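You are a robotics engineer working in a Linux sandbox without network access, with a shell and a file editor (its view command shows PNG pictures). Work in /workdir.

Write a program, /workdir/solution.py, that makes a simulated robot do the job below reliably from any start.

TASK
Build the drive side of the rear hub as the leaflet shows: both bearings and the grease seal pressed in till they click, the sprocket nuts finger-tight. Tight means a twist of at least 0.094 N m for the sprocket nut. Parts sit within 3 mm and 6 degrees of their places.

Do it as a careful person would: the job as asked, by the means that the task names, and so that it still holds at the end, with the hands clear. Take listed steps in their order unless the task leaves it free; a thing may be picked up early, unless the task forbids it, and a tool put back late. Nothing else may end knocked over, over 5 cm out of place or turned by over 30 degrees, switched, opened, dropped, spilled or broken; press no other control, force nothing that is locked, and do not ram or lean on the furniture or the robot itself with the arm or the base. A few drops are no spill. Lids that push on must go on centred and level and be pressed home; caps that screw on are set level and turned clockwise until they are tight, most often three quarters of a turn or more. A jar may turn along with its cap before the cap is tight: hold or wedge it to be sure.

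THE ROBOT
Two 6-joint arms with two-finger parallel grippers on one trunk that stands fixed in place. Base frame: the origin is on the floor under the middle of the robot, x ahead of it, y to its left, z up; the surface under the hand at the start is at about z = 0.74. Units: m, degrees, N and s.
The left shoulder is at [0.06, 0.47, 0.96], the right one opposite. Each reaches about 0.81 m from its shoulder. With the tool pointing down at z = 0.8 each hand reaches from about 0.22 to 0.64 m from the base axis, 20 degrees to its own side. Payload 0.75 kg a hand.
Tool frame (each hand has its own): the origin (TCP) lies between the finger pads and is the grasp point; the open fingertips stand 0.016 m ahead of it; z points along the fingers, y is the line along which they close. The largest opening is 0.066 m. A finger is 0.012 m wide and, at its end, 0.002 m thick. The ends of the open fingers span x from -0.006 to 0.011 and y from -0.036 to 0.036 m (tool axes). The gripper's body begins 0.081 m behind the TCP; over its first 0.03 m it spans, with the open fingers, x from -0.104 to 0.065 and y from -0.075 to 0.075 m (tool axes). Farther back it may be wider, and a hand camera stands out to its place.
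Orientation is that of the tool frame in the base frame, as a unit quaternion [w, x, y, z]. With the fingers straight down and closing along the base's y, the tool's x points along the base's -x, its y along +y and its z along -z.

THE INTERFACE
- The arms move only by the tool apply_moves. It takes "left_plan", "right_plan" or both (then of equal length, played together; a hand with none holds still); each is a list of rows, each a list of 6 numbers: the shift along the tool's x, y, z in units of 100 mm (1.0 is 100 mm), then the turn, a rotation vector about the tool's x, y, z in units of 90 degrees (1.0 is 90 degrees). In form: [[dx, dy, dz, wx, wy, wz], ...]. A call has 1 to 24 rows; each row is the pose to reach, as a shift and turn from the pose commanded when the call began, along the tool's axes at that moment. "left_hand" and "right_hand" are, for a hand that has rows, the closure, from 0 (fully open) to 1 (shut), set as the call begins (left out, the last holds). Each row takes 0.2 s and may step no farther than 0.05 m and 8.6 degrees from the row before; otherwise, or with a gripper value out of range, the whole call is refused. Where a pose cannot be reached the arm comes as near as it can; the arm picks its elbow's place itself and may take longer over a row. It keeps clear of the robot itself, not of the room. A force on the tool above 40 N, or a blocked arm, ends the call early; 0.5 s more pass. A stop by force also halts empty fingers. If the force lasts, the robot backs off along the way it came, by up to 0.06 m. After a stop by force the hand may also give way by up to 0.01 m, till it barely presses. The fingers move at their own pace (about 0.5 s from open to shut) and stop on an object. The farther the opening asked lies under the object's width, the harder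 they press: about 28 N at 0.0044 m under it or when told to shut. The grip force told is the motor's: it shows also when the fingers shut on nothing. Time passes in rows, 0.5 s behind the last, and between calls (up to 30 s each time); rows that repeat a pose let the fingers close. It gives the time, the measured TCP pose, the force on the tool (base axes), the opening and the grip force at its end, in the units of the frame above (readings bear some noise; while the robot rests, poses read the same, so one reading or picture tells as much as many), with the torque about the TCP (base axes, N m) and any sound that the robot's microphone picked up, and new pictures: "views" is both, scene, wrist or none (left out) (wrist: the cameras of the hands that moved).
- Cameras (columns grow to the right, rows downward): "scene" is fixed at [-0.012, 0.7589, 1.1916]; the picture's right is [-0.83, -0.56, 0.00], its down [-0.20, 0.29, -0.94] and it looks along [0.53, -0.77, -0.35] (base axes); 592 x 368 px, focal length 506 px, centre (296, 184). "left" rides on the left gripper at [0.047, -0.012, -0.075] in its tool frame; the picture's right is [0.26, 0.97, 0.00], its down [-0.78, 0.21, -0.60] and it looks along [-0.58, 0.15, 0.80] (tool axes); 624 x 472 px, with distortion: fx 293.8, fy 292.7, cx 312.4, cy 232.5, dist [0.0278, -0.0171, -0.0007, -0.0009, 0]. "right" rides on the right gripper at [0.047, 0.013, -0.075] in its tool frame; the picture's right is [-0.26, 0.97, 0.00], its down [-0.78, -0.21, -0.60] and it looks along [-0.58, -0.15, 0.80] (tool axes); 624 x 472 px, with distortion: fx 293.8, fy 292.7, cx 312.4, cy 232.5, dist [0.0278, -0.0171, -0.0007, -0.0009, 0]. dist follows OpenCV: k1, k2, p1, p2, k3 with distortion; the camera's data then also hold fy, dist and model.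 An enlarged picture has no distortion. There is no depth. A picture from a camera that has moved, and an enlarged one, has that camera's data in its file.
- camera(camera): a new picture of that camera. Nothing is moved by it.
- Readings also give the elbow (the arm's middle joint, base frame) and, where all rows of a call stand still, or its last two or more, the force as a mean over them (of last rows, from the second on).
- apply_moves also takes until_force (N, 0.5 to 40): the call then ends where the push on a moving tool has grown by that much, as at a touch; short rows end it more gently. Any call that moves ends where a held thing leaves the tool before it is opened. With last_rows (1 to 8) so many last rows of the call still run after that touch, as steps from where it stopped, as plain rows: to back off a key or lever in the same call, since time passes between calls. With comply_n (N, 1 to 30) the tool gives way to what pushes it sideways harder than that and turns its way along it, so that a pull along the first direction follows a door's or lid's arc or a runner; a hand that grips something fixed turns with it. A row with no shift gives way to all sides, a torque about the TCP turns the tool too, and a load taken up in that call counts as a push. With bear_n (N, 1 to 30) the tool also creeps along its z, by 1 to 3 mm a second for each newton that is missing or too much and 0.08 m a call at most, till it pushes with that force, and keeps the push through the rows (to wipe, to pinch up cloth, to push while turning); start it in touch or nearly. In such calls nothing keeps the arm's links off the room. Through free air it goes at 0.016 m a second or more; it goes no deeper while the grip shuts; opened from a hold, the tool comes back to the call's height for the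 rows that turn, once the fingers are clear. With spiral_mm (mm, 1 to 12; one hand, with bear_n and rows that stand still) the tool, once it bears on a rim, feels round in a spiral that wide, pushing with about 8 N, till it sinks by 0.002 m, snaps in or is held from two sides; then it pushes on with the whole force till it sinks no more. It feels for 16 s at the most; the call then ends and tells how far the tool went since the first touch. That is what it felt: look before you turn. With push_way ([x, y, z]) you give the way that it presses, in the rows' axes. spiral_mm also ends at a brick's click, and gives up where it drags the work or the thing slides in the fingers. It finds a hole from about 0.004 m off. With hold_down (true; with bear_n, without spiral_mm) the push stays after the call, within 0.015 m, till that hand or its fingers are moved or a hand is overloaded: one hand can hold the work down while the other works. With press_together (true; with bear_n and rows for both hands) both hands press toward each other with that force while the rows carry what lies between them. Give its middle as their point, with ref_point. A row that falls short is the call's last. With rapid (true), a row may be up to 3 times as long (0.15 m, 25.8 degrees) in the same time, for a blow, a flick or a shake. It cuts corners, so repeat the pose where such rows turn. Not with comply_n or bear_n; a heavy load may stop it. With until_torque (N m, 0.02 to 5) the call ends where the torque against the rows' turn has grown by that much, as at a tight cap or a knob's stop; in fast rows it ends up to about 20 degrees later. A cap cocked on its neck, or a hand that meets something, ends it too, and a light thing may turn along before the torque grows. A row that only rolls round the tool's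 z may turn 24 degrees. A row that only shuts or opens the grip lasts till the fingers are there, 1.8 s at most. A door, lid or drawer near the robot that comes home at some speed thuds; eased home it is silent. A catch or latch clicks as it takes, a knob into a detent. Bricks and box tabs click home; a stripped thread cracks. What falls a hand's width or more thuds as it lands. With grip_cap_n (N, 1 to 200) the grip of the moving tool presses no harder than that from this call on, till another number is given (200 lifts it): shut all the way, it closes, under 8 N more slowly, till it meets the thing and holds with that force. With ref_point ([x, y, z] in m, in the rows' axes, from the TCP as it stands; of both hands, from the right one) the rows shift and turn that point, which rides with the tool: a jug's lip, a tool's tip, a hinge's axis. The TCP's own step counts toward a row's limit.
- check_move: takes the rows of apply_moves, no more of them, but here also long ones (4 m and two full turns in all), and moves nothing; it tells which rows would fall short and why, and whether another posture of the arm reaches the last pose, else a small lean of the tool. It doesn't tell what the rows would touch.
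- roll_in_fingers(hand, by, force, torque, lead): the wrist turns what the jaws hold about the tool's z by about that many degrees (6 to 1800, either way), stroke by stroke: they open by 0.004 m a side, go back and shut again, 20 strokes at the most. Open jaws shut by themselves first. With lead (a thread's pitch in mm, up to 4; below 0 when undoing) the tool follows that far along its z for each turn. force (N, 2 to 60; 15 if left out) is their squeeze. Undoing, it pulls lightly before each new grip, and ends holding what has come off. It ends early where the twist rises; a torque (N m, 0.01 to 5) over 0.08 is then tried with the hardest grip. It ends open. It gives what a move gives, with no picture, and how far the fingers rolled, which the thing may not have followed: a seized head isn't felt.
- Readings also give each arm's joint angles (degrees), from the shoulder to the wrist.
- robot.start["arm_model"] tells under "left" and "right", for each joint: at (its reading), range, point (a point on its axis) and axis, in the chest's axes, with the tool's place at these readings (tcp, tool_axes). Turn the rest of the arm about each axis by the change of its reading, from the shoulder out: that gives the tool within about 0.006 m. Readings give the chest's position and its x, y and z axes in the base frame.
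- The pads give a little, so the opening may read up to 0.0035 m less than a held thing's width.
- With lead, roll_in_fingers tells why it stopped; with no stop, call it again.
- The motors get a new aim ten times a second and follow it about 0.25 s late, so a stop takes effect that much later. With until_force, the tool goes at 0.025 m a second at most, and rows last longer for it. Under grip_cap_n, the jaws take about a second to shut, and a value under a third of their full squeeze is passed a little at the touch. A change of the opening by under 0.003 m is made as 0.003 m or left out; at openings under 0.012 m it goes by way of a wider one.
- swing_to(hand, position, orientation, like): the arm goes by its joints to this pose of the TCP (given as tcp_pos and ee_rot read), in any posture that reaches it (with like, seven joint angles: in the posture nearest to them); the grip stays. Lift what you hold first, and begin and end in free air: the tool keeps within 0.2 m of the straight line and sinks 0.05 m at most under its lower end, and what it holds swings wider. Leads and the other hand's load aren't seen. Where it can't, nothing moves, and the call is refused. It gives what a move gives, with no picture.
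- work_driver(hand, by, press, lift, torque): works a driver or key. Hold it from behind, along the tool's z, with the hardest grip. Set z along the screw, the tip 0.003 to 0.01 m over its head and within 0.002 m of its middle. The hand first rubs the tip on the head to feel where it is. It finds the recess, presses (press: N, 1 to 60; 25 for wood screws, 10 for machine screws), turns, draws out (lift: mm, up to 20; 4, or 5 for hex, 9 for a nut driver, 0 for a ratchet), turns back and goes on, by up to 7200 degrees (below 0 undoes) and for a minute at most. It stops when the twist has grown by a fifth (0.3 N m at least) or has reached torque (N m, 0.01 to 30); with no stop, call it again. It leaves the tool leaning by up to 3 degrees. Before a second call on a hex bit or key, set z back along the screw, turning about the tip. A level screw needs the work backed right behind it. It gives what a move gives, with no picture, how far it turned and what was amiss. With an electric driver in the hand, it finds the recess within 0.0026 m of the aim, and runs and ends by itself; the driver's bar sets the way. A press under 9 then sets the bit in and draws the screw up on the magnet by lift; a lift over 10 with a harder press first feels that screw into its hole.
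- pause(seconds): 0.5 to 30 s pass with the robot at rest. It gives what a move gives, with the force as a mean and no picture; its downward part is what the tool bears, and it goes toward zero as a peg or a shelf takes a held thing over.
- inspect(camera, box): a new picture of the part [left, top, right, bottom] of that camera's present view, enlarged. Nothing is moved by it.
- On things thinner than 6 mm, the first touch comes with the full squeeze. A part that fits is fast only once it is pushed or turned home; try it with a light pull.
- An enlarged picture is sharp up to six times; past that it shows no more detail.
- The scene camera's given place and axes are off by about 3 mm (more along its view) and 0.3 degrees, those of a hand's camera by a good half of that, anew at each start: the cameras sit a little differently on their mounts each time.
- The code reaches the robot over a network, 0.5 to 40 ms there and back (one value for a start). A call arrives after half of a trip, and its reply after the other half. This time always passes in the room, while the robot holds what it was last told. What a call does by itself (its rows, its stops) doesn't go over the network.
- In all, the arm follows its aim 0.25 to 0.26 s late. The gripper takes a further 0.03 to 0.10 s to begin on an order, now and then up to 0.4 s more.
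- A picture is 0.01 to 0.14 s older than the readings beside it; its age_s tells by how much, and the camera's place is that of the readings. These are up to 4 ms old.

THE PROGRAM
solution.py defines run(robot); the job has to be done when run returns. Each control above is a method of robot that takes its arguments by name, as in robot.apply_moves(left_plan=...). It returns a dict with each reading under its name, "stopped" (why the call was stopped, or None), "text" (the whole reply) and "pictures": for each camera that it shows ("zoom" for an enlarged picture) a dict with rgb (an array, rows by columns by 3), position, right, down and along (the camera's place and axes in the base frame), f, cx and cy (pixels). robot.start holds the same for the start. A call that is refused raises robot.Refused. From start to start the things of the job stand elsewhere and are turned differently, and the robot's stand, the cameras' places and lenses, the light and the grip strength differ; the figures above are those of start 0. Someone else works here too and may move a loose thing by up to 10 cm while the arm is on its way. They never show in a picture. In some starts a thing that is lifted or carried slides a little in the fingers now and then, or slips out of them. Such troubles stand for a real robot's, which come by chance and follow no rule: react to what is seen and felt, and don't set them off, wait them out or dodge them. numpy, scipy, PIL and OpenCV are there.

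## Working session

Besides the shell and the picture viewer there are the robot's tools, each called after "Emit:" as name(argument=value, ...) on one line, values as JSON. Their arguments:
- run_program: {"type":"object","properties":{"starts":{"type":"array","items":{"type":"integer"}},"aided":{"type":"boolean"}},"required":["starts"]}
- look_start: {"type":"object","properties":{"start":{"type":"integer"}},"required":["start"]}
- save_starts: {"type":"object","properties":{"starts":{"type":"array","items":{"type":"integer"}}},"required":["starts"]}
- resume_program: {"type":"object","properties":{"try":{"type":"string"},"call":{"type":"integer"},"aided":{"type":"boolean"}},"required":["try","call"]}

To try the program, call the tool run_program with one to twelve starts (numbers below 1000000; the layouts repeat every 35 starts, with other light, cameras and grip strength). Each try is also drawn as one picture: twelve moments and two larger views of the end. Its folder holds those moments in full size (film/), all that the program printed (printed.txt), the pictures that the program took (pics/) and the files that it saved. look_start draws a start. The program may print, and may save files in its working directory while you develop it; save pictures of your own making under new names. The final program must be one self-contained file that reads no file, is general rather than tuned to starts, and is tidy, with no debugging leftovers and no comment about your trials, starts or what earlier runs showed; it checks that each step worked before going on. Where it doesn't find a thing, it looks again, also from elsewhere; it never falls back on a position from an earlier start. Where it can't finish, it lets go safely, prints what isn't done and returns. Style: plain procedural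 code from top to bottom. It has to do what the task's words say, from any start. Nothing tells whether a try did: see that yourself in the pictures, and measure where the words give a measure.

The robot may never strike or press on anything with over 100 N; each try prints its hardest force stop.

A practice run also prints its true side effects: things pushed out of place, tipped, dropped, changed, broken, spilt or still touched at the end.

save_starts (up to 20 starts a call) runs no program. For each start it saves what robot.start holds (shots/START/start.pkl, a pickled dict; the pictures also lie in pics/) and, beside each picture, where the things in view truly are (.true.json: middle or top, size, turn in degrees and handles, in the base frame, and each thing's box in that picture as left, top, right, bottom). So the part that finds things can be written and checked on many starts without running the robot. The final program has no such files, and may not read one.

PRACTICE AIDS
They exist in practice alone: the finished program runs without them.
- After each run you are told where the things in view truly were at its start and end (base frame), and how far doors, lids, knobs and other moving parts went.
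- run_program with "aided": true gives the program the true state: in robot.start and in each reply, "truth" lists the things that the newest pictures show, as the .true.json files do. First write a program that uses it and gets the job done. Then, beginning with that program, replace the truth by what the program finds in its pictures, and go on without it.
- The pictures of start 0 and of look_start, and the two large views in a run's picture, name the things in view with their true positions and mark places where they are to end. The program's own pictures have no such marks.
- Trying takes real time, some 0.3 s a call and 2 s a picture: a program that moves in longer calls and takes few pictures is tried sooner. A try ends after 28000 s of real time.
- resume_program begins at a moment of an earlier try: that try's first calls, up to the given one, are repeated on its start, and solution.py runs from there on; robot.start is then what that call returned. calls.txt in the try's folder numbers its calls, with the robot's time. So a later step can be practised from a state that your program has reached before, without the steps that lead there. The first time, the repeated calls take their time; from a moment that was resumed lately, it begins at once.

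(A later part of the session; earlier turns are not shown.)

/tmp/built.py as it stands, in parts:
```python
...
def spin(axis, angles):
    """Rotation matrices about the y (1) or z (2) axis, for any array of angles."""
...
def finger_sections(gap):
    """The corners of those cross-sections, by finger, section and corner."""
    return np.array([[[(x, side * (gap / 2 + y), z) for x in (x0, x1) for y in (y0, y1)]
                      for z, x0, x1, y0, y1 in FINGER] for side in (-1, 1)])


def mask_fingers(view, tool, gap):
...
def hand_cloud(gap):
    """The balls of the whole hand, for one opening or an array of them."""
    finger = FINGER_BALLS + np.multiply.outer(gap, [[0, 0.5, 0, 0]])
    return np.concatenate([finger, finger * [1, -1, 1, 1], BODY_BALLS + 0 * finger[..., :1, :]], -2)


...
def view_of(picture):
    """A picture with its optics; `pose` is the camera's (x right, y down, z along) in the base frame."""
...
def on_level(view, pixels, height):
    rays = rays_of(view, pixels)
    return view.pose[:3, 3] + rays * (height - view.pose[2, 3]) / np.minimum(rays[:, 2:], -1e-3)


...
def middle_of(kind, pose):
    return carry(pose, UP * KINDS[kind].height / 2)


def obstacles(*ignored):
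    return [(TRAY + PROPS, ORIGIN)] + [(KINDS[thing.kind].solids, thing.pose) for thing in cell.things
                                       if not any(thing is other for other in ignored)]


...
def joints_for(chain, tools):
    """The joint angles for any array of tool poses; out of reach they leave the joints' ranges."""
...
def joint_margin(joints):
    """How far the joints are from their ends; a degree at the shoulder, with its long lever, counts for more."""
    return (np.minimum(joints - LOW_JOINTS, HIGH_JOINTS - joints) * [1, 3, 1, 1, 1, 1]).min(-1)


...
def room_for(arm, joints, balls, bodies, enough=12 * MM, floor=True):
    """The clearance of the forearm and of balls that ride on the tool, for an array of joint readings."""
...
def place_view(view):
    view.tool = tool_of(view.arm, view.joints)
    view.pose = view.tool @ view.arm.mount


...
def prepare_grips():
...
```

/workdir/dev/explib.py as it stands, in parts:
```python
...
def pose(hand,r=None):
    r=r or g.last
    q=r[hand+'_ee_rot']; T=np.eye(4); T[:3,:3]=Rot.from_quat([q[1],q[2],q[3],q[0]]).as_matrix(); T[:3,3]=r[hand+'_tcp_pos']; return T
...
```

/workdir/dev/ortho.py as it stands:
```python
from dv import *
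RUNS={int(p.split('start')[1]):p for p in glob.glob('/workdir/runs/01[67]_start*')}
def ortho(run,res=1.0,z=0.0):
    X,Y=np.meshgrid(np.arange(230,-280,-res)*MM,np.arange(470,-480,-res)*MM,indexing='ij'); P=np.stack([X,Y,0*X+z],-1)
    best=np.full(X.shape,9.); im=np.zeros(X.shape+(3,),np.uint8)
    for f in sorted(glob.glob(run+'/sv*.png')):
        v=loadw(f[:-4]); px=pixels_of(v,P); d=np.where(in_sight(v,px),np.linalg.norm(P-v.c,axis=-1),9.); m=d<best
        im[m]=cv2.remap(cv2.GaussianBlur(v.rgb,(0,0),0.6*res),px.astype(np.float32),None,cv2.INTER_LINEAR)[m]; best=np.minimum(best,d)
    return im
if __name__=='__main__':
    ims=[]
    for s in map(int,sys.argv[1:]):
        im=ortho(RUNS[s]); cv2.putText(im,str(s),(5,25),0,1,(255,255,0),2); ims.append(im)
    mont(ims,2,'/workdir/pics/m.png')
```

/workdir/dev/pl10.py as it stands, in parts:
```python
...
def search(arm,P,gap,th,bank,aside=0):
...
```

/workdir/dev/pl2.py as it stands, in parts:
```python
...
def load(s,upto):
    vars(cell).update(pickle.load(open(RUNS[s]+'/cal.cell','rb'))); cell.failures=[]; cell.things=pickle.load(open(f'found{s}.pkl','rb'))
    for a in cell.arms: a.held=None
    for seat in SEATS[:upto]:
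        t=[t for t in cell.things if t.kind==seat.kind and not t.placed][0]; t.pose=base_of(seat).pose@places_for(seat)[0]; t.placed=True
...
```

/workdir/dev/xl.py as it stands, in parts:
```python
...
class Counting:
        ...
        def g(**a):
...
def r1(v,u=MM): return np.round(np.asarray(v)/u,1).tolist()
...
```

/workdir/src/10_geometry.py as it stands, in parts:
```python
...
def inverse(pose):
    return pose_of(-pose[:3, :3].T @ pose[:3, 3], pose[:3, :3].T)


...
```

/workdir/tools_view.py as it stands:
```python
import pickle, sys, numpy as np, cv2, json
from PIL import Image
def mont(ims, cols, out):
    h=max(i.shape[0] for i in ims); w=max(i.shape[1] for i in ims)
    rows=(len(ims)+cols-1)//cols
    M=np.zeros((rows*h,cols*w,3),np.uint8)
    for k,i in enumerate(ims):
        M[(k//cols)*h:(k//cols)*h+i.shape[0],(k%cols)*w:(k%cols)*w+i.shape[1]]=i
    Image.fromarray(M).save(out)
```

```bash
cd /workdir; cat src/40_vision.py; sed -n 1,200p src/20_shapes.py | grep -n "^def \|\"\"\""
```

```text
# ---------------------------------------------------------------- pictures and the fitting of outlines

def view_of(picture):
    """A picture with its optics; `pose` is the camera's (x right, y down, z along) in the base frame."""
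    axes = Rotation.from_matrix(np.array([picture["right"], picture["down"], picture["along"]]).T).as_matrix()
    rgb = np.asarray(picture["rgb"])
    return SimpleNamespace(rgb=rgb, tone=np.sqrt(rgb.astype(np.float32) / 255 + 0.01), fields={},
                           pose=pose_of(picture["position"], axes), size=np.array(rgb.shape[1::-1]),
                           blind=np.zeros(rgb.shape[:2], np.uint8),
                           focal=np.array([picture["f"], picture.get("fy", picture["f"])], float),
                           centre=np.array([picture["cx"], picture["cy"]], float) - PIXEL_MIDDLE,
                           lens=np.array(picture.get("dist", np.zeros(5)), float))


PIXEL_MIDDLE = 0.5


def pixels_of(view, points):
    """Pixels of points in the base frame; those behind the camera land far outside of the picture."""
    local = (np.asarray(points) - view.pose[:3, 3]) @ view.pose[:3, :3]
    flat = np.clip(local[..., :2] / np.maximum(local[..., 2:], 1e-4), -50, 50)
    if view.lens.any():
        k1, k2, p1, p2 = view.lens[:4]
        x, y = flat[..., :1], flat[..., 1:]
        rr = np.minimum(x * x + y * y, 2.5)
        flat = flat * (1 + k1 * rr + k2 * rr * rr) + np.concatenate(
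            [2 * p1 * x * y + p2 * (rr + 2 * x * x), p1 * (rr + 2 * y * y) + 2 * p2 * x * y], -1)
    return flat * view.focal + view.centre


def rays_of(view, pixels):
    flat = (np.asarray(pixels, float).reshape(-1, 2) - view.centre) / view.focal
    if view.lens.any():
        flat = cv2.undistortPoints(flat[:, None], np.eye(3), view.lens)[:, 0]
    return unit(np.c_[flat, np.ones(len(flat))]) @ view.pose[:3, :3].T


def on_level(view, pixels, height):
    rays = rays_of(view, pixels)
    return view.pose[:3, 3] + rays * (height - view.pose[2, 3]) / np.minimum(rays[:, 2:], -1e-3)


def sample(image, pixels):
    pixels = np.asarray(pixels, np.float32)
    flat = pixels.reshape(-1, 2)
    padded = np.vstack([flat, np.zeros((-len(flat) % 512 + 512, 2), np.float32)]).reshape(-1, 512, 2)
    values = cv2.remap(image, padded, None, cv2.INTER_LINEAR, borderMode=cv2.BORDER_REPLICATE)
    return values.reshape((-1,) + image.shape[2:])[:len(flat)].reshape(pixels.shape[:-1] + image.shape[2:])


def in_sight(view, pixels):
    x, y = pixels[..., 0], pixels[..., 1]
    inside = (x > 3) & (y > 3) & (x < view.size[0] - 4) & (y < view.size[1] - 4)
    return inside & (view.blind[(y * inside).astype(int), (x * inside).astype(int)] == 0)


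def edge_field(view, blur):
    """Per pixel the direction of the edge there as a doubled angle, of a length near 1 on clear edges."""
    if blur not in view.fields:
        smooth = cv2.GaussianBlur(view.tone, (0, 0), 0.8)
        gx, gy = (cv2.Sobel(smooth, cv2.CV_32F, *order, scale=1 / 8) for order in ((1, 0), (0, 1)))
        power = (gx * gx + gy * gy).mean(2)
        floor = max(12 * float(np.quantile(power[::4, ::4], 0.3)), 0.006 ** 2)
        field = np.dstack([(gx * gx - gy * gy).mean(2), (2 * gx * gy).mean(2)]) / (power + floor)[..., None]
        view.fields[blur] = cv2.GaussianBlur(field, (0, 0), blur) if blur else field
    return view.fields[blur]


def outline(view, solids, pose, screens=(), most=700):
    """Points (in the body's frame) and directions of the edges of a body that a view should show."""
    eye = carry(inverse(pose), view.pose[:3, 3])
    points, tangents, outward = map(np.vstack, zip(*[edges for solid in solids for edges in edges_of(solid, eye)]))
    keep = np.flatnonzero(in_sight(view, pixels_of(view, carry(pose, points))))
    keep = keep[np.linspace(0, len(keep) - 1, min(len(keep), 3 * most)).astype(int)]
    probes = points + 0.15 * MM * outward
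    keep = keep[~hidden_by(solids, probes[keep], eye)]
    for others, their_pose in screens:
        relative = inverse(their_pose) @ pose
        keep = keep[~hidden_by(others, carry(relative, probes[keep]), carry(relative, eye))]
    return points[keep], tangents[keep]


def drawn(view, points, tangents, pose):
    """Pixels of outline points and the unit normals to the outline there."""
    pixels = pixels_of(view, carry(pose, points))
    along = unit(pixels_of(view, carry(pose, points + 0.05 * MM * tangents)) - pixels)
    return pixels, along[..., ::-1] * [1, -1]


def agreement(view, pixels, normals, blur=0):
    """Per outline point, how well the picture has an edge of that direction there (-1 to 1)."""
    field, x, y = sample(edge_field(view, blur), pixels), normals[..., 0], normals[..., 1]
    return (field[..., 0] * (x * x - y * y) + field[..., 1] * (2 * x * y)) * in_sight(view, pixels)


def best_shift(view, pixels, normals, reach):
    """The shift in the picture, up to `reach` pixels, that lays an outline best on the edges."""
    every = max(1, len(pixels) // 250)
    pixels, normals = pixels[::every], normals[::every]
    stride = max(1.0, reach / 16)
    steps = np.arange(-reach, reach + 0.1, stride)
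    shifts = np.stack(np.meshgrid(steps, steps), -1).reshape(-1, 2)
    scores = agreement(view, pixels + shifts[:, None], normals, 1 if stride < 2 else 2).mean(1)
    return shifts[scores.argmax()]


def edges_across(view, pixels, normals, reach):
    """Offsets along each normal of the picture's edges within `reach` pixels, and their weights."""
    offsets = np.arange(-reach - 2, reach + 2.1, 0.5)
    line = pixels[:, None] + offsets[:, None] * normals[:, None]
    side = normals[:, None, ::-1] * [1, -1]
    tones = sum(sample(view.tone, line + k * side) for k in (-1, 0, 1)) / 3
    slope = np.sqrt((tones[:, 3:] - tones[:, :-3] + tones[:, 2:-1] - tones[:, 1:-2]) ** 2 @ np.ones(3, np.float32))
    before, here, after = slope[:, :-2], slope[:, 1:-1], slope[:, 2:]
    where = offsets[2:-3] + 0.25 + 0.25 * (after - before) / np.maximum(2 * here - before - after, 1e-9)
    peak = (here > before) & (here >= after)
    where = np.where(peak, where, 0)
    clarity = agreement(view, pixels[:, None] + where[..., None] * normals[:, None], normals[:, None])
    return where, peak * np.clip(clarity, 0, 1) ** 2 * np.minimum(here / 0.12, 1) ** 0.5


def pixel_slopes(view, points, normals, origin):
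    """How far outline points move along their normals per shift and turn (about origin) of the body."""
    base = pixels_of(view, points)
    slopes = np.stack([((pixels_of(view, points + 1e-5 * axis) - base) * normals).sum(1) / 1e-5
                       for axis in np.eye(3)], 1)
    return np.c_[slopes, np.cross(points - origin, slopes)]


def firmness(shift, tilt, axes=ORIGIN[:3, :3], pivot=(0, 0, 0)):
    """The information matrix of a pose known to these standard deviations, along the given axes and about a
    pivot that lies so far from its origin."""
    both = lever(pivot).T @ np.kron(np.eye(2), axes)
    return both @ np.diag(1 / np.r_[np.ones(3) * shift, np.ones(3) * tilt] ** 2) @ both.T


def fit(view, solids, pose, firm, screens=(), search=0, reaches=(9, 6, 4, 3)):
    """Lay a body's outline on the edges of a view, held to the expected pose with the information `firm`. The
    result has the pose, the share of the outline that met an edge, its count of points, its information, and as
    its evidence the length of outline that met an edge less that which didn't."""
    expected = pose
    result = SimpleNamespace(pose=pose, share=0.0, count=0, firm=np.zeros((6, 6)), evidence=-1.0)
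    for reach in ((0,) if search else ()) + tuple(reaches):
        points, tangents = outline(view, solids, pose, screens)
        if len(points) < 12:
            return result
        pixels, normals = drawn(view, points, tangents, pose)
        slopes = pixel_slopes(view, carry(pose, points), normals, pose[:3, 3])
        if not reach:
            shift = best_shift(view, pixels, normals, search)
            pose = nudged(pose, np.linalg.solve(slopes.T @ slopes + 0.05 * firm, slopes.T @ (normals @ shift)))
            continue
        where, weight = edges_across(view, pixels, normals, reach)
        trust, step, pull = min(1.0, 60 / len(slopes)), np.zeros(6), step_between(pose, expected)
        for width in np.geomspace(reach / 2.2, max(0.7, reach / 6), 8):
            miss = where - (slopes @ step)[:, None]
            vote = weight * np.exp(-0.5 * (miss / width) ** 2)
            vote /= vote.sum(1, keepdims=True) + 0.15
            seen = slopes.T * vote.sum(1) @ slopes * trust / width ** 2
            step = np.linalg.solve(seen + firm, slopes.T @ (vote * where).sum(1) * trust / width ** 2 + firm @ pull)
        pose = nudged(pose, step)
        met = (weight * (np.abs(where - (slopes @ step)[:, None]) < 1.3)).max(1) > 0.1
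        result = SimpleNamespace(pose=pose, share=float(met.mean()), count=len(met), firm=seen, evidence=-1.0)
    flat = pixels * np.linalg.norm(pose[:3, 3] - view.pose[:3, 3]) / view.focal
    lengths = np.minimum(KDTree(flat).query(flat, 3)[0][:, 1:].mean(1), 4 * MM)
    result.evidence = float(lengths @ np.where(met, 1, -1))
    return result


def best_fit(view, solids, poses, firm_for, screens=(), search=12, tries=3, detail=50):
    """The best of the fits that start from the most promising of many poses."""
    starts, steps = [], np.linspace(-search, search, 2 * math.ceil(search / 4) + 1)
    shifts = np.stack(np.meshgrid(steps, steps), -1).reshape(-1, 1, 2)
    for pose in poses:
        points, tangents = outline(view, solids, pose, most=detail)
        score, shift = -1.0, np.zeros(3)
        if len(points) >= 12:
            pixels, normals = drawn(view, points, tangents, pose)
            scores = agreement(view, pixels + shifts, normals, 2).mean(1)
            middle = carry(pose, points).mean(0)
            moved = on_level(view, pixels_of(view, middle) + shifts[scores.argmax()], middle[2])[0]
            score, shift = scores.max(), moved - middle
        starts.append((score, shifted(pose, shift)))
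    starts.sort(key=lambda start: -start[0])
    fits = [fit(view, solids, pose, firm_for(pose), screens) for k, (score, pose) in enumerate(starts[:tries])
            if k == 0 or score > max(0.12, 0.7 * starts[0][0])]
    return max(fits, key=lambda found: found.evidence)
5:def solid_of(points, **features):
6:    """A solid with points on its edges and a ball round it."""
12:def lathe(profile, x=0.0, y=0.0):
13:    """A solid of revolution; the (radius, height) corners run counter-clockwise."""
30:def cord_ring(radius, cord):
31:    """A ring of round cord, which shows no edges but its silhouette."""
37:def prism(outline, bottom, top, spacing=2.0, bevel=0.0, holes=()):
38:    """An upright prism with bevelled top edges; the (x, y) corners of each loop run counter-clockwise."""
57:def line_samples(lines, spacing):
67:def ring_profile(inner, outer, bottom, top, inner_chamfer, outer_chamfer):
73:def rectangle(x0, x1, y0, y1, angle=0.0):
77:def polygon(radius, count, angle=0.0, middle=(0, 0)):
81:def flank_lines(solid, eye):
82:    """Where the walls of a solid of revolution turn away from an eye."""
97:def edges_of(solid, eye):
98:    """Points, directions and outward normals of the edges and silhouettes of a solid for an eye."""
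108:def first_hit(solid, starts, ways):
109:    """For each ray start + t * way the least t > 0 at which it meets the solid's skin, or infinity."""
145:def polygon_distance(solid, flat):
146:    """Signed distance of plane points to a solid's section."""
156:def distance_to(solid, points):
164:def clearance(clouds, radii, bodies, enough):
165:    """For each cloud of balls its least distance to the bodies (solids and a pose each), up to `enough`."""
184:def hidden_by(solids, points, eye):
185:    """Which points an eye cannot see for these solids (all in the solids' frame)."""
```

```bash
cd /workdir/dev; export OMP_NUM_THREADS=1; cat > pl11.py <<'E'
from seq import *
from dv import *
prepare_grips()
az,tl,ro=(g.ravel()*DEG for g in np.meshgrid(range(0,360,4),range(15,80,4),range(0,360,10)))
R0=spin(2,az)@spin(1,math.pi-tl)@spin(2,ro)
def best(arm,P,gap,bodies,bank,toe=.002):
    sel=np.flatnonzero(np.abs(R0[:,2,1])<=math.sin(bank*DEG)+1e-6); R=R0[sel]
    tips=finger_sections(gap)[:,0].reshape(-1,3)
    T=np.tile(np.eye(4),(len(R),1,1)); T[:,:3,:3]=R; T[:,:3,3]=P-R@(TIP-UP*.002); T[:,2,3]=TABLE+toe-(R[:,2]@tips.T).min(1)
    J=joints_for(arm.true,T); m=joint_margin(J)
    body=(T[:,2,:3]@BODY_BALLS[:,:3].T+T[:,2,3:]-BODY_BALLS[:,3]).min(1)
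    ok=np.flatnonzero((m>3*DEG)&(body>TABLE+3*MM)); ok=ok[::max(1,len(ok)//500)]
    if not len(ok): return -99
    r=np.concatenate([room_for(arm,J[o],hand_cloud(gap),bodies,30*MM,False) for o in np.array_split(ok,len(ok)//50+1)])
    return r.max()/MM
for s,side,c in ((44,0,'s12'),):
    vars(cell).update(pickle.load(open(f'/workdir/runs/068_start{s}/{c}.cell','rb'))); cell.failures=[]
    th=max([t for t in cell.things if t.kind=='nut'],key=lambda t:t.pose[0,3]); m=middle_of('nut',th.pose); print(s,c,r1(m),'axis',r1(th.pose[:3,2],1), 'shoulders',[r1(a.true.shoulder) for a in cell.arms])
    bodies=obstacles(*[t for t in cell.things if not t.placed])
    for gap,bank in ((0,90),(.022,25)):
      print('gap',gap,'x:',list(range(125,200,15)))
      for y in range(60,-31,-15):
        print(y,[round(best(cell.arms[side],np.array([x,y,0])*MM,gap,bodies,bank)) for x in range(125,200,15)],flush=True)
E
time python3 pl11.py
```

```text
44 s12 [135.2, 11.9, -2.5] axis [1.0, 0.2, -0.0] shoulders [[-469.0, 367.2, 211.0], [-474.3, -565.5, 213.1]]
gap 0 x: [125, 140, 155, 170, 185]
60 [12, 20, 28, 30, 26]
45 [11, 17, 21, 19, 13]
30 [9, 9, 9, 8, 4]
15 [0, 3, -1, -1, -99]
0 [-7, -10, -8, -10, -99]
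-15 [-13, -15, -15, -99, -99]
-30 [-17, -19, -47, -99, -99]
gap 0.022 x: [125, 140, 155, 170, 185]
60 [8, 16, 25, 28, 30]
45 [8, 14, 16, 17, 15]
30 [2, 6, 5, 3, 4]
15 [-4, -6, -4, -7, -11]
0 [-12, -13, -12, -9, -99]
-15 [-14, -14, -14, -99, -99]
-30 [-17, -18, -20, -99, -99]
real	0m36.290s
user	0m30.847s
sys	0m4.810s
```

```bash
cd /workdir/runs; python3 - <<'E'
import glob,re
rows=[]
for f in sorted(glob.glob('06[5-8]_start*/log.txt')):
    L=open(f).read().splitlines()
    for i,l in enumerate(L):
        m=re.match(r'== (.*?) (left|right) (\[.*?\]) t (\d+) -> .* cost ([\d.]+) ([\d.]+) tilt (\d+) (\d+)',l)
        if m:
            nxt=[]
            for x in L[i+1:]:
                if x.startswith('=='): break
                nxt.append(x)
            fail='PICK' if any('PICK FAILED' in x for x in nxt) else 'SET' if any('SET DOWN F' in x for x in nxt) else ''
            rows.append((float(m[5]),float(m[6]),m[1],m[3],m[4],fail,f.split('/')[0]))
import numpy as np
c=np.array([r[0] for r in rows]); print(len(rows),np.quantile(c,[.5,.9,.97,.99]))
for r in sorted(rows,reverse=True)[:22]: print(r)
for lo,hi in ((0,2),(2,3),(3,4),(4,6),(6,100)):
    s=[r for r in rows if lo<=r[0]<hi]; print(lo,hi,len(s),sum(r[5]=='PICK' for r in s))
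E
grep -h "fetch" 06[5-8]_start*/log.txt | sort | uniq -c | sort -rn | head -20
```

```text
225 [0.3   1.8   2.884 4.988]
(13.9, 3.8, 'carrier', '[  45. -185.    0.]', '0', '', '068_start42')
(11.6, 3.8, 'carrier', '[  38. -186.    0.]', '0', '', '068_start42')
(5.3, 1.1, 'carrier', '[ -23. -157.    0.]', '0', '', '068_start42')
(4.0, 3.3, 'sprocket', '[-107. -270.   10.]', '0', '', '068_start48')
(3.5, 4.0, 'carrier', '[  48. -166.    0.]', '0', '', '068_start38')
(3.4, 2.2, 'tube', '[129. 362.   1.]', '90', '', '068_start52')
(3.1, 4.4, 'carrier', '[  45. -185.    0.]', '0', '', '068_start52')
(2.8, 3.8, 'seal', '[ -56. -338.    0.]', '1', 'SET', '068_start37')
(2.7, 2.9, 'seal', '[ -59. -184.    0.]', '1', '', '068_start38')
(2.6, 4.3, 'carrier', '[  44. -185.    0.]', '0', '', '068_start44')
(2.4, 1.7, 'collar', '[132. 219.   3.]', '90', '', '068_start52')
(2.3, 2.7, 'O-ring', '[ 70. 300.  14.]', '0', '', '068_start42')
(2.3, 2.7, 'O-ring', '[ 70. 300.  14.]', '0', '', '068_start37')
(2.3, 2.7, 'O-ring', '[ 70. 300.  13.]', '0', 'PICK', '068_start52')
(2.2, 2.7, 'O-ring', '[ 70. 300.  14.]', '0', '', '068_start46')
(2.1, 3.1, 'O-ring', '[ 71. 300.  14.]', '0', 'PICK', '068_start54')
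(2.1, 3.1, 'O-ring', '[ 71. 300.  14.]', '0', '', '068_start54')
(2.0, 5.1, 'rubber', '[-189.   99.    0.]', '0', '', '068_start41')
(2.0, 2.0, 'rubber', '[-197.  119.   -3.]', '29', '', '068_start42')
(1.8, 7.0, 'rubber', '[-196.  269.   -3.]', '25', '', '068_start40')
(1.8, 5.3, 'tube', '[138. 190.   1.]', '90', '', '068_start37')
(1.8, 5.3, 'tube', '[-243.   17.    1.]', '91', '', '068_start46')
0 2 206 16
2 3 12 2
3 4 3 0
4 6 2 0
6 100 2 0
      8 == fetch rubber [128.  64.  -4.] None
      4 == fetch rubber [129.  64.  -4.] None
      2 == fetch nut [139.  -6.  -3.] None
      2 == fetch nut [139.  -6.  -2.] None
      1 == fetch nut [145. -12.   1.] ('right', (0.013441801980028617, -0.02))
      1 == fetch nut [144. -13.   1.] ('right', (0.013086727619087052, 0.02))
      1 == fetch nut [140.  -6.  -2.] None
      1 == fetch nut [130.  11.  -2.] None
```

```bash
cd /workdir; cat dev/xl.py | head -40; grep -n "def trace" -A32 dev/tp.py dev/*.py | head -70; grep -c "STOP\|stopped" runs/068_start*/log.txt; ls runs/068_start40 | head -30; ls runs/068_start40/pics | tail -4
```

```text
"""exploration helpers on top of src"""
from dv import *
import dv
NAMES={'distance tube':'tube','hub bearing':'hub bearing','cush rubber':'rubber','sealing ring':'O-ring','flanged sleeve':'sleeve','sprocket carrier':'carrier','carrier bearing':'carrier bearing','grease seal':'seal','axle collar':'collar','rear sprocket':'sprocket','sprocket nut':'nut','bearing driver':'driver'}
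U6=np.r_[[MM]*3,[DEG]*3]
def save_view(view,name,**extra):
    Image.fromarray(view.rgb).save(name+'.png')
    pickle.dump(dict(pose=view.pose,focal=view.focal,centre=view.centre,lens=view.lens,tool=view.tool,gap=view.gap,hand=view.arm.hand,joints=view.joints,mount=view.arm.mount,told=view.arm.told_mount,**extra),open(name+'.pkl','wb'))
def report():
    for a in cell.arms:
        if a.sightings:
            M=np.array([step_between(ORIGIN,tool_of(a,j)@a.mount@s) for j,s,f in a.sightings])
            print(a.hand,len(M),'res',np.round(M.std(0)/U6,2))
def hub_truth(truth):
    return np.r_[np.array([t for t in truth if t['name']=='sealing ring'][0]['centre'][:2])-[.07,.3],.749]
def save_cell(name):
    r=cell.robot; del cell.robot
    pickle.dump(vars(cell),open(name+'.cell','wb')); cell.robot=r
class Counting:
    def __init__(s,robot,n=0): s.r=robot; s.n=n; s.start=robot.start; s.Refused=robot.Refused; s.last=robot.start
    def snap(s,name):
        s.n+=1; Image.fromarray(np.asarray(s.r.camera(camera='scene')['pictures']['scene']['rgb'])).save(name+'.png')
    def __getattr__(s,k):
        f=getattr(s.r,k)
        def g(**a):
            s.n+=1; r=f(**a)
            if 'truth' in r or 'time_s' in r and 'truth' not in s.last: s.last=r
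            extra=[l for l in r.get('text','').split('\n') if not any(l.startswith(p) for p in ('time_s','left_','right_','left joints','right joints','chest','picture','zoom','camera','stops so far'))and l.strip()]
            if (extra or r.get('stopped')) and k not in('inspect','camera'):
                print('  !!',s.n,k,r.get('stopped') or ' | '.join(extra)[:160])
                if r.get('stopped') and 'left the tool' not in r['stopped'] or any('thud' in l for l in extra):
                    fr=sys._getframe(1); st=[]
                    while fr and len(st)<7: st.append(fr.f_code.co_name); fr=fr.f_back
                    h='left' if 'left_plan' in a else 'right'
                    print('     at',st[2:],h,r[h+'_tcp_pos'],r[h+'_joint angles'],r[h+'_wrist_force'],r[h+'_finger_gap'])
                    s.snap(f'stop{s.n}')
            return r
        return g
def restore(robot,path):
    vars(cell).update(pickle.load(open('/workdir/runs/'+path+'.cell','rb'))); cell.robot=robot
dev/xl.py:48:def trace():
dev/xl.py-49-    look0,fit0,settle0,grip0=dv.look,dv.fit,dv.settle,dv.grip
dev/xl.py-50-    def fit(views,solids,pose,firm,*a,**k):
dev/xl.py-51-        f=fit0(views,solids,pose,firm,*a,**k); nm=[n for n,K in KINDS.items() if K.solids is solids]; nm=nm[0] if nm else 'hub'
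dev/xl.py-52-        if LOG.fits and sys._getframe(1).f_code.co_name in LOG.callers:
dev/xl.py-53-            LOG.n+=1; d=step_between(pose,f.pose); v=views
dev/xl.py-54-            (print if LOG.loud else LOG.quiet)(f'  f{LOG.n:03d} {sys._getframe(1).f_code.co_name} {nm} share {f.share:.2f} n{f.count} d {r1(d[:3])} {r1(d[3:],DEG)}')
dev/xl.py-55-            if LOG.draw:
dev/xl.py-56-                Image.fromarray(overlay(v,[(solids,f.pose,a[0] if a else ())],dot=1)).save(f'f{LOG.n:03d}.png'); save_view(v,f'v{LOG.n:03d}',kind=nm,guess=pose,found=f.pose)
dev/xl.py-57-        return f
dev/xl.py-58-    def settle(arm,goal,point=(0,0,.012),*a,**k):
dev/xl.py-59-        n=cell.robot.n; m0=miss_of(arm,goal,point); ok=settle0(arm,goal,point,*a,**k); m=miss_of(arm,goal,point)
dev/xl.py-60-        if LOG.settles: print(f'  settle {r1(m0[:3])} -> {r1(m[:3])} {r1(m[3:],DEG)} in {cell.robot.n-n}',ok)
dev/xl.py-61-        return ok
dev/xl.py-62-    def grip(arm,gap,*a,**k):
dev/xl.py-63-        r=grip0(arm,gap,*a,**k)
dev/xl.py-64-        if LOG.grips: print(f'  grip {gap/MM:.1f} -> {arm.gap/MM:.1f}')
dev/xl.py-65-        return r
dev/xl.py-66-    dv.fit,dv.settle,dv.grip=fit,settle,grip; globals().update(fit=fit,settle=settle,grip=grip)
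dev/xl.py-67-LOG.callers={'see_resting','see_held','register','run','see_placed','<listcomp>','best_fit'}; LOG.settles=LOG.grips=True; LOG.loud=False; LOG.quiet=lambda s: open('fits.txt','a').write(s+'\n')
dev/xl.py-68-def truth_now(name,H):
dev/xl.py-69-    return [(r1(np.array(t['centre'])-H),t['tilt'],t['yaw']) for t in cell.robot.last['truth'] if NAMES.get(t['name'])==name]
dev/xl.py-70-def checkpoint(name):
dev/xl.py-71-    cell.calls=cell.robot.n; save_cell(name); print('CHECKPOINT',name,cell.robot.n)
runs/068_start37/log.txt:1
runs/068_start38/log.txt:0
runs/068_start40/log.txt:2
runs/068_start41/log.txt:0
runs/068_start42/log.txt:8
runs/068_start44/log.txt:18
runs/068_start45/log.txt:0
runs/068_start46/log.txt:0
runs/068_start48/log.txt:0
runs/068_start52/log.txt:13
runs/068_start53/log.txt:6
runs/068_start54/log.txt:3
calls.txt
f001.png
f002.png
f003.png
f004.png
f005.png
f006.png
f007.png
f008.png
f009.png
f010.png
f011.png
f012.png
f013.png
f014.png
f015.png
f016.png
f017.png
f018.png
f019.png
f020.png
f021.png
f022.png
f023.png
f024.png
f025.png
f026.png
f027.png
f028.png
f029.png
864_left.json
864_left.png
867_right.json
867_right.png
```

```bash
cd /workdir/runs; for s in 37 40 42 44 52 53 54; do echo "-- $s"; grep -A1 "!!.*force" 068_start$s/log.txt | grep "^     at" | sed "s/'//g; s/     at //; s/\[play, follow, //" | cut -c1-190 | head -9; done; sed -n '/DONE collar/,$p' 068_start40/log.txt | cut -c1-170 | head -20
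```

```text
-- 37
-- 40
[follow, press, push_home, fit_part, fit_part] right [0.5748, -0.0087, 0.8684] [38.6, 57.7, 0.0, 39.4, 14.8, 50.6, 148.2] [-6.5, -4.8, 0.4] 0.0241
-- 42
[follow, slide, pick_up, move_part, fit_part] right [0.6146, -0.0408, 0.7922] [34.7, 60.6, 0.0, 53.1, 26.5, 25.0, 139.6] [-8.4, -5.8, 0.4] 0.0534
[follow, travel, put_on_tray, move_part, fit_part] right [0.6142, -0.0414, 0.7922] [34.6, 60.6, 0.0, 53.1, 26.4, 25.4, 139.6] [-7.9, -5.3, -0.6] 0.0534
[follow, slide, travel, put_on_tray, move_part] right [0.6121, -0.0415, 0.7924] [34.6, 60.4, 0.0, 53.0, 26.0, 26.3, 139.7] [-9.0, -4.8, -0.2] 0.0534
[follow, travel, put_on_tray, move_part, fit_part] right [0.6105, -0.0418, 0.7923] [34.7, 60.4, 0.0, 52.8, 25.2, 27.5, 140.4] [-2.8, -2.0, -0.7] 0.0534
[follow, slide, travel, put_on_tray, move_part] right [0.609, -0.0419, 0.7925] [34.6, 60.2, 0.0, 52.8, 25.7, 28.0, 140.0] [-8.3, -5.9, 0.0] 0.0534
[follow, settle, settle, put_on_tray, move_part] right [0.6071, -0.0417, 0.7935] [34.6, 60.1, 0.0, 52.8, 25.5, 28.7, 140.6] [-10.1, -6.9, 0.4] 0.0534
[follow, slide, pick_up, move_part, fit_part] right [0.6089, -0.0415, 0.791] [34.7, 59.8, 0.0, 55.0, 28.7, 24.8, 137.1] [-6.8, -3.6, -0.2] 0.0534
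[follow, travel, put_on_tray, move_part, fit_part] right [0.606, -0.0441, 0.7909] [34.7, 59.3, 0.0, 55.4, 27.0, 26.0, 138.5] [-8.6, -5.4, -0.1] 0.0534
-- 44
[follow, work_down, set_down, move_part, fit_part] right [0.5418, 0.0783, 0.8686] [39.7, 65.6, 0.0, 36.1, 57.9, 42.6, 113.4] [-1.6, -0.4, -0.4] 0.0531
[follow, work_down, set_down, move_part, fit_part] right [0.5429, 0.0812, 0.8771] [39.4, 66.4, 0.0, 33.8, 59.2, 43.9, 112.1] [-2.3, -1.0, 0.2] 0.0531
[follow, work_down, set_down, move_part, fit_part] right [0.5415, 0.0812, 0.8755] [39.7, 66.3, 0.0, 33.7, 57.2, 44.0, 112.8] [-7.1, -4.3, 0.0] 0.0531
[follow, travel, set_down, move_part, fit_part] left [0.516, 0.0526, 0.8614] [51.8, 54.4, 0.0, 46.4, -32.4, 70.2, -100.3] [-8.8, 12.2, -3.1] 0.0122
[follow, travel, set_down, move_part, fit_part] left [0.5138, 0.0533, 0.8673] [51.0, 52.6, 0.0, 47.8, -29.1, 69.3, -102.6] [-6.9, 10.4, -3.5] 0.0119
-- 52
[follow, settle, settle, hover, set_down] right [0.5804, 0.0414, 0.8683] [35.6, 65.9, 0.0, 35.0, 55.6, 43.3, 108.3] [-5.6, -2.6, -0.4] 0.0531
[follow, slide, set_down, move_part, fit_part] right [0.5816, 0.0417, 0.8709] [35.6, 65.8, 0.0, 34.7, 55.4, 43.1, 107.8] [-8.6, -5.7, -0.2] 0.0531
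[follow, work_down, set_down, move_part, fit_part] right [0.5817, 0.0405, 0.8761] [35.2, 66.3, 0.0, 32.7, 54.6, 45.4, 108.1] [-6.7, -3.6, -1.8] 0.0531
[follow, work_down, set_down, move_part, fit_part] right [0.5793, 0.0407, 0.8745] [35.4, 66.2, 0.0, 32.7, 53.6, 45.8, 108.1] [-13.4, -8.7, -2.0] 0.0531
[follow, slide, set_down, move_part, fit_part] right [0.583, 0.0419, 0.8824] [35.4, 66.2, 0.0, 31.7, 53.5, 45.5, 109.7] [-16.3, -10.1, 0.1] 0.0531
[follow, settle, settle, hover, set_down] right [0.5809, 0.0419, 0.8729] [35.5, 66.5, 0.0, 32.7, 54.0, 45.0, 109.6] [-8.5, -5.7, -0.6] 0.0531
[follow, slide, set_down, move_part, fit_part] right [0.5793, 0.0403, 0.8628] [35.5, 66.7, 0.0, 33.9, 54.5, 44.6, 108.5] [-6.1, -4.4, -1.6] 0.0531
[follow, work_down, set_down, move_part, fit_part] right [0.582, 0.0416, 0.8717] [35.3, 66.6, 0.0, 33.1, 55.4, 44.5, 107.0] [-14.3, -8.7, 0.3] 0.0531
[follow, work_down, set_down, move_part, fit_part] right [0.579, 0.0405, 0.864] [35.5, 66.7, 0.0, 33.7, 54.4, 44.7, 107.3] [-6.5, -4.7, -1.7] 0.0531
-- 53
[follow, settle, settle, pick_up, move_part] right [0.3224, -0.379, 0.7714] [5.5, 14.0, 0.0, 154.3, 123.1, 23.0, 21.6] [-4.2, 0.3, 7.4] 0.0481
[follow, travel, look_down_on, search, search_again] right [0.636, -0.0871, 0.7815] [29.2, 63.8, 0.0, 45.7, 25.4, 38.0, -49.9] [8.9, 5.0, -0.1] 0.0612
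-- 54
DONE collar sim 938 real 2140 call 582
== sprocket right [-108. -270.   10.] t 0 -> [ 0.  0. 91.] t 0 cost 0.7 3.9 tilt 39 39 w 44.5 rise 22
  !! 594 apply_moves stopped in row 19 (right hand): the held thing left the tool; the commanded pose is now the measured one
   seen sprocket 0.2 262 [  1.   -0.1   0.1  -8.4 -10.6  -1.3]
   seen sprocket 0.17 443 [-0.2 -0.   7.6 -3.3  0.4 -0.4]
   refound [] sim 1170 real 2365 call 715
   NOT HOME
FAILED sprocket sim 1344 real 2511 call 812
Not done: sprocket, nut, nut, nut, nut
```

```bash
cd /workdir/runs; ls 068_start40/*.cell 068_start52/*.cell | tr '\n' ' '; echo; grep -n "camera(" 068_start40/calls.txt | tail -12 | cut -c1-100; ls 068_start40/pics | grep -v json | tail -42 | tr '\n' ' '; cat 068_start40/pics/864_left.json | cut -c1-600; sed -n '/DONE collar/,$p' 068_start52/log.txt | grep -v "^     at" | cut -c1-170 | head -20; sed -n '/DONE carrier bearing/,$p' 068_start37/log.txt | grep -v "^     at" | cut -c1-170 | head -20
```

```text
068_start40/s0.cell 068_start40/s1.cell 068_start40/s10.cell 068_start40/s11.cell 068_start40/s12.cell 068_start40/s2.cell 068_start40/s3.cell 068_start40/s4.cell 068_start40/s5.cell 068_start40/s6.cell 068_start40/s7.cell 068_start40/s8.cell 068_start40/s9.cell 068_start40/stock.cell 068_start52/s0.cell 068_start52/s1.cell 068_start52/s10.cell 068_start52/s11.cell 068_start52/s12.cell 068_start52/s2.cell 068_start52/s3.cell 068_start52/s4.cell 068_start52/s5.cell 068_start52/s6.cell 068_start52/s7.cell 068_start52/s8.cell 068_start52/s9.cell 068_start52/stock.cell 
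752_left.png 755_right.png 758_left.png 761_right.png 764_left.png 767_right.png 769_right.png 771_right.png 773_right.png 776_zoom.png 778_right.png 780_right.png 783_left.png 785_zoom.png 789_right.png 793_left.png 797_right.png 800_left.png 802_left.png 804_zoom.png 809_right.png 812_left.png 815_right.png 819_left.png 822_right.png 824_right.png 826_right.png 828_right.png 830_right.png 833_left.png 836_right.png 839_left.png 841_zoom.png 844_right.png 848_left.png 850_zoom.png 852_left.png 855_right.png 858_left.png 861_right.png 864_left.png 867_right.png {"position": [0.3434, 0.4644, 1.0261], "right": [0.8995, 0.4084, 0.1555], "down": [0.2552, -0.7798, 0.5715], "along": [0.3548, -0.4744, -0.8056], "f": 293.8, "cx": 312.4, "cy": 232.5, "fy": 292.7, "dist": [0.0278, -0.0171, -0.0007, -0.0009, 0], "model": "radial", "age_s": 0.028}
DONE collar sim 1126 real 2422 call 736
== sprocket right [-107. -270.   10.] t 0 -> [-0. -0. 91.] t 0 cost 0.9 5.0 tilt 45 45 w 44.5 rise 22
  !! 748 apply_moves stopped in row 4 (right hand): the held thing left the tool; the commanded pose is now the measured one
   PICK FAILED 0.0 True
   refound ['sprocket [-92.3, -268.9, 12.8] t0 0.95'] sim 1156 real 2451 call 756
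== sprocket right [ -92. -269.   10.] t 0 -> [-0. -0. 91.] t 0 cost 0.9 5.9 tilt 39 39 w 44.5 rise 22
  !! 770 apply_moves stopped in row 4 (right hand): the force on the tool passed its limit at 40 N (the readings are from after the stop); the commanded pose is now the m
   SET DOWN FAILED 44.2
  !! 779 apply_moves stopped in row 1 (right hand): the held thing left the tool; the commanded pose is now the measured one
  !! 780 apply_moves stopped in row 1 (right hand): the held thing left the tool; the commanded pose is now the measured one
   refound [] sim 1421 real 2714 call 911
FAILED sprocket sim 1642 real 2907 call 1028
Not done: sprocket, nut, nut, nut, nut
DONE carrier bearing sim 977 real 2145 call 628
== seal right [ -56. -338.    0.] t 1 -> [ -0.   0. 100.] t 0 cost 2.8 3.8 tilt 45 45 w 40.0 rise 6
   SET DOWN FAILED 34.0
   refound [] sim 1177 real 2382 call 747
FAILED seal sim 1315 real 2494 call 827
Not done: seal, collar, sprocket, nut, nut, nut, nut
```

```bash
cd /workdir; cp -r src src_068; cat dev/ed.py; cat src/10_geometry.py | grep -n "^def " | tr '\n' ';'; cat > dev/off.py <<'E'
from seq import *
from dv import *
import json,glob,os,re
def load_cell(run,name):
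    vars(cell).update(pickle.load(open(f'/workdir/runs/{run}/{name}.cell','rb'))); cell.failures=[]
def off_view(path,hand=None):
    p=json.load(open(path+'.json')); p['rgb']=np.asarray(Image.open(path+'.png').convert('RGB')); v=view_of(p)
    hand=hand or path.split('_')[-1]; arm=cell.arms[HANDS.index(hand)]
    v.arm,v.gap,v.joints=arm,.066,joints_for(arm.told,v.pose@inverse(arm.told_mount)); place_view(v); mask_fingers(v,v.tool,.066); return v
def wide(run):
    return sorted([f[:-4] for f in glob.glob(f'/workdir/runs/{run}/pics/*.png') if re.search(r'_(left|right)\.png',f)],key=lambda f:int(os.path.basename(f).split('_')[0]))
def ground_centre(v): return on_level(v,v.centre+[0,-85],0.0)[0]
E
cd dev; python3 - <<'E'
from off import *
ims=[]
for run,c,ns in (('068_start40','s12',(0,1,2)),('068_start52','s12',(0,1,2))):
    load_cell(run,c); W=[w for w in wide(run) if int(os.path.basename(w).split('_')[0])>600]
    V=[(w,off_view(w)) for w in W]; V=[(w,v) for w,v in V if np.linalg.norm(ground_centre(v)[:2])<.16]
    print(run,[(os.path.basename(w),r1(ground_centre(v))) for w,v in V][:8])
    ims.append(np.hstack([cv2.resize(v.rgb,(416,315)) for w,v in V[:3]]))
Image.fromarray(np.vstack(ims)).save('/workdir/pics/m.png')
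E
```

```text
def sub(f,a,b):
    f=f if '/' in f or f.startswith('solution') else __import__('glob').glob(f'/workdir/src/{f}_*.py')[0]
    s=open(f).read(); assert s.count(a)==1,(f,a,s.count(a)); open(f,'w').write(s.replace(a,b))
18:def unit(v):;23:def turn(vector):;27:def spin(axis, angles):;38:def turn_vector(rotation):;42:def pose_of(position=(0, 0, 0), rotation=None):;50:def inverse(pose):;54:def carry(pose, points):;58:def shifted(pose, shift):;62:def nudged(pose, step):;67:def step_between(start, end):;71:def turn_onto(a, b):;79:def angle_between(a, b):;83:def wrapped(angle, period=2 * math.pi):;87:def heading(angle):;91:def bearing_of(vector):;95:def cross_matrix(v):;99:def lever(offset):;068_start40 [('661_right', [5.3, -2.8, 0.0]), ('663_right', [-45.5, 34.9, 0.0]), ('665_right', [-1.1, -0.5, 0.0]), ('667_right', [-22.6, -0.4, 0.0]), ('669_right', [124.6, -0.0, 0.0]), ('720_right', [-5.4, 51.5, 0.0]), ('722_right', [144.2, 44.9, 0.0]), ('732_right', [-9.2, -127.5, 0.0])]
068_start52 [('829_right', [-18.5, 50.4, 0.0]), ('847_right', [-0.8, -22.0, 0.0]), ('849_right', [-35.4, -2.0, 0.0]), ('851_right', [-35.4, 6.3, 0.0]), ('853_right', [-28.1, -2.3, 0.0]), ('855_right', [121.7, -3.3, 0.0]), ('918_left', [-10.7, 49.9, 0.0]), ('922_left', [148.0, 51.8, 0.0])]
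```

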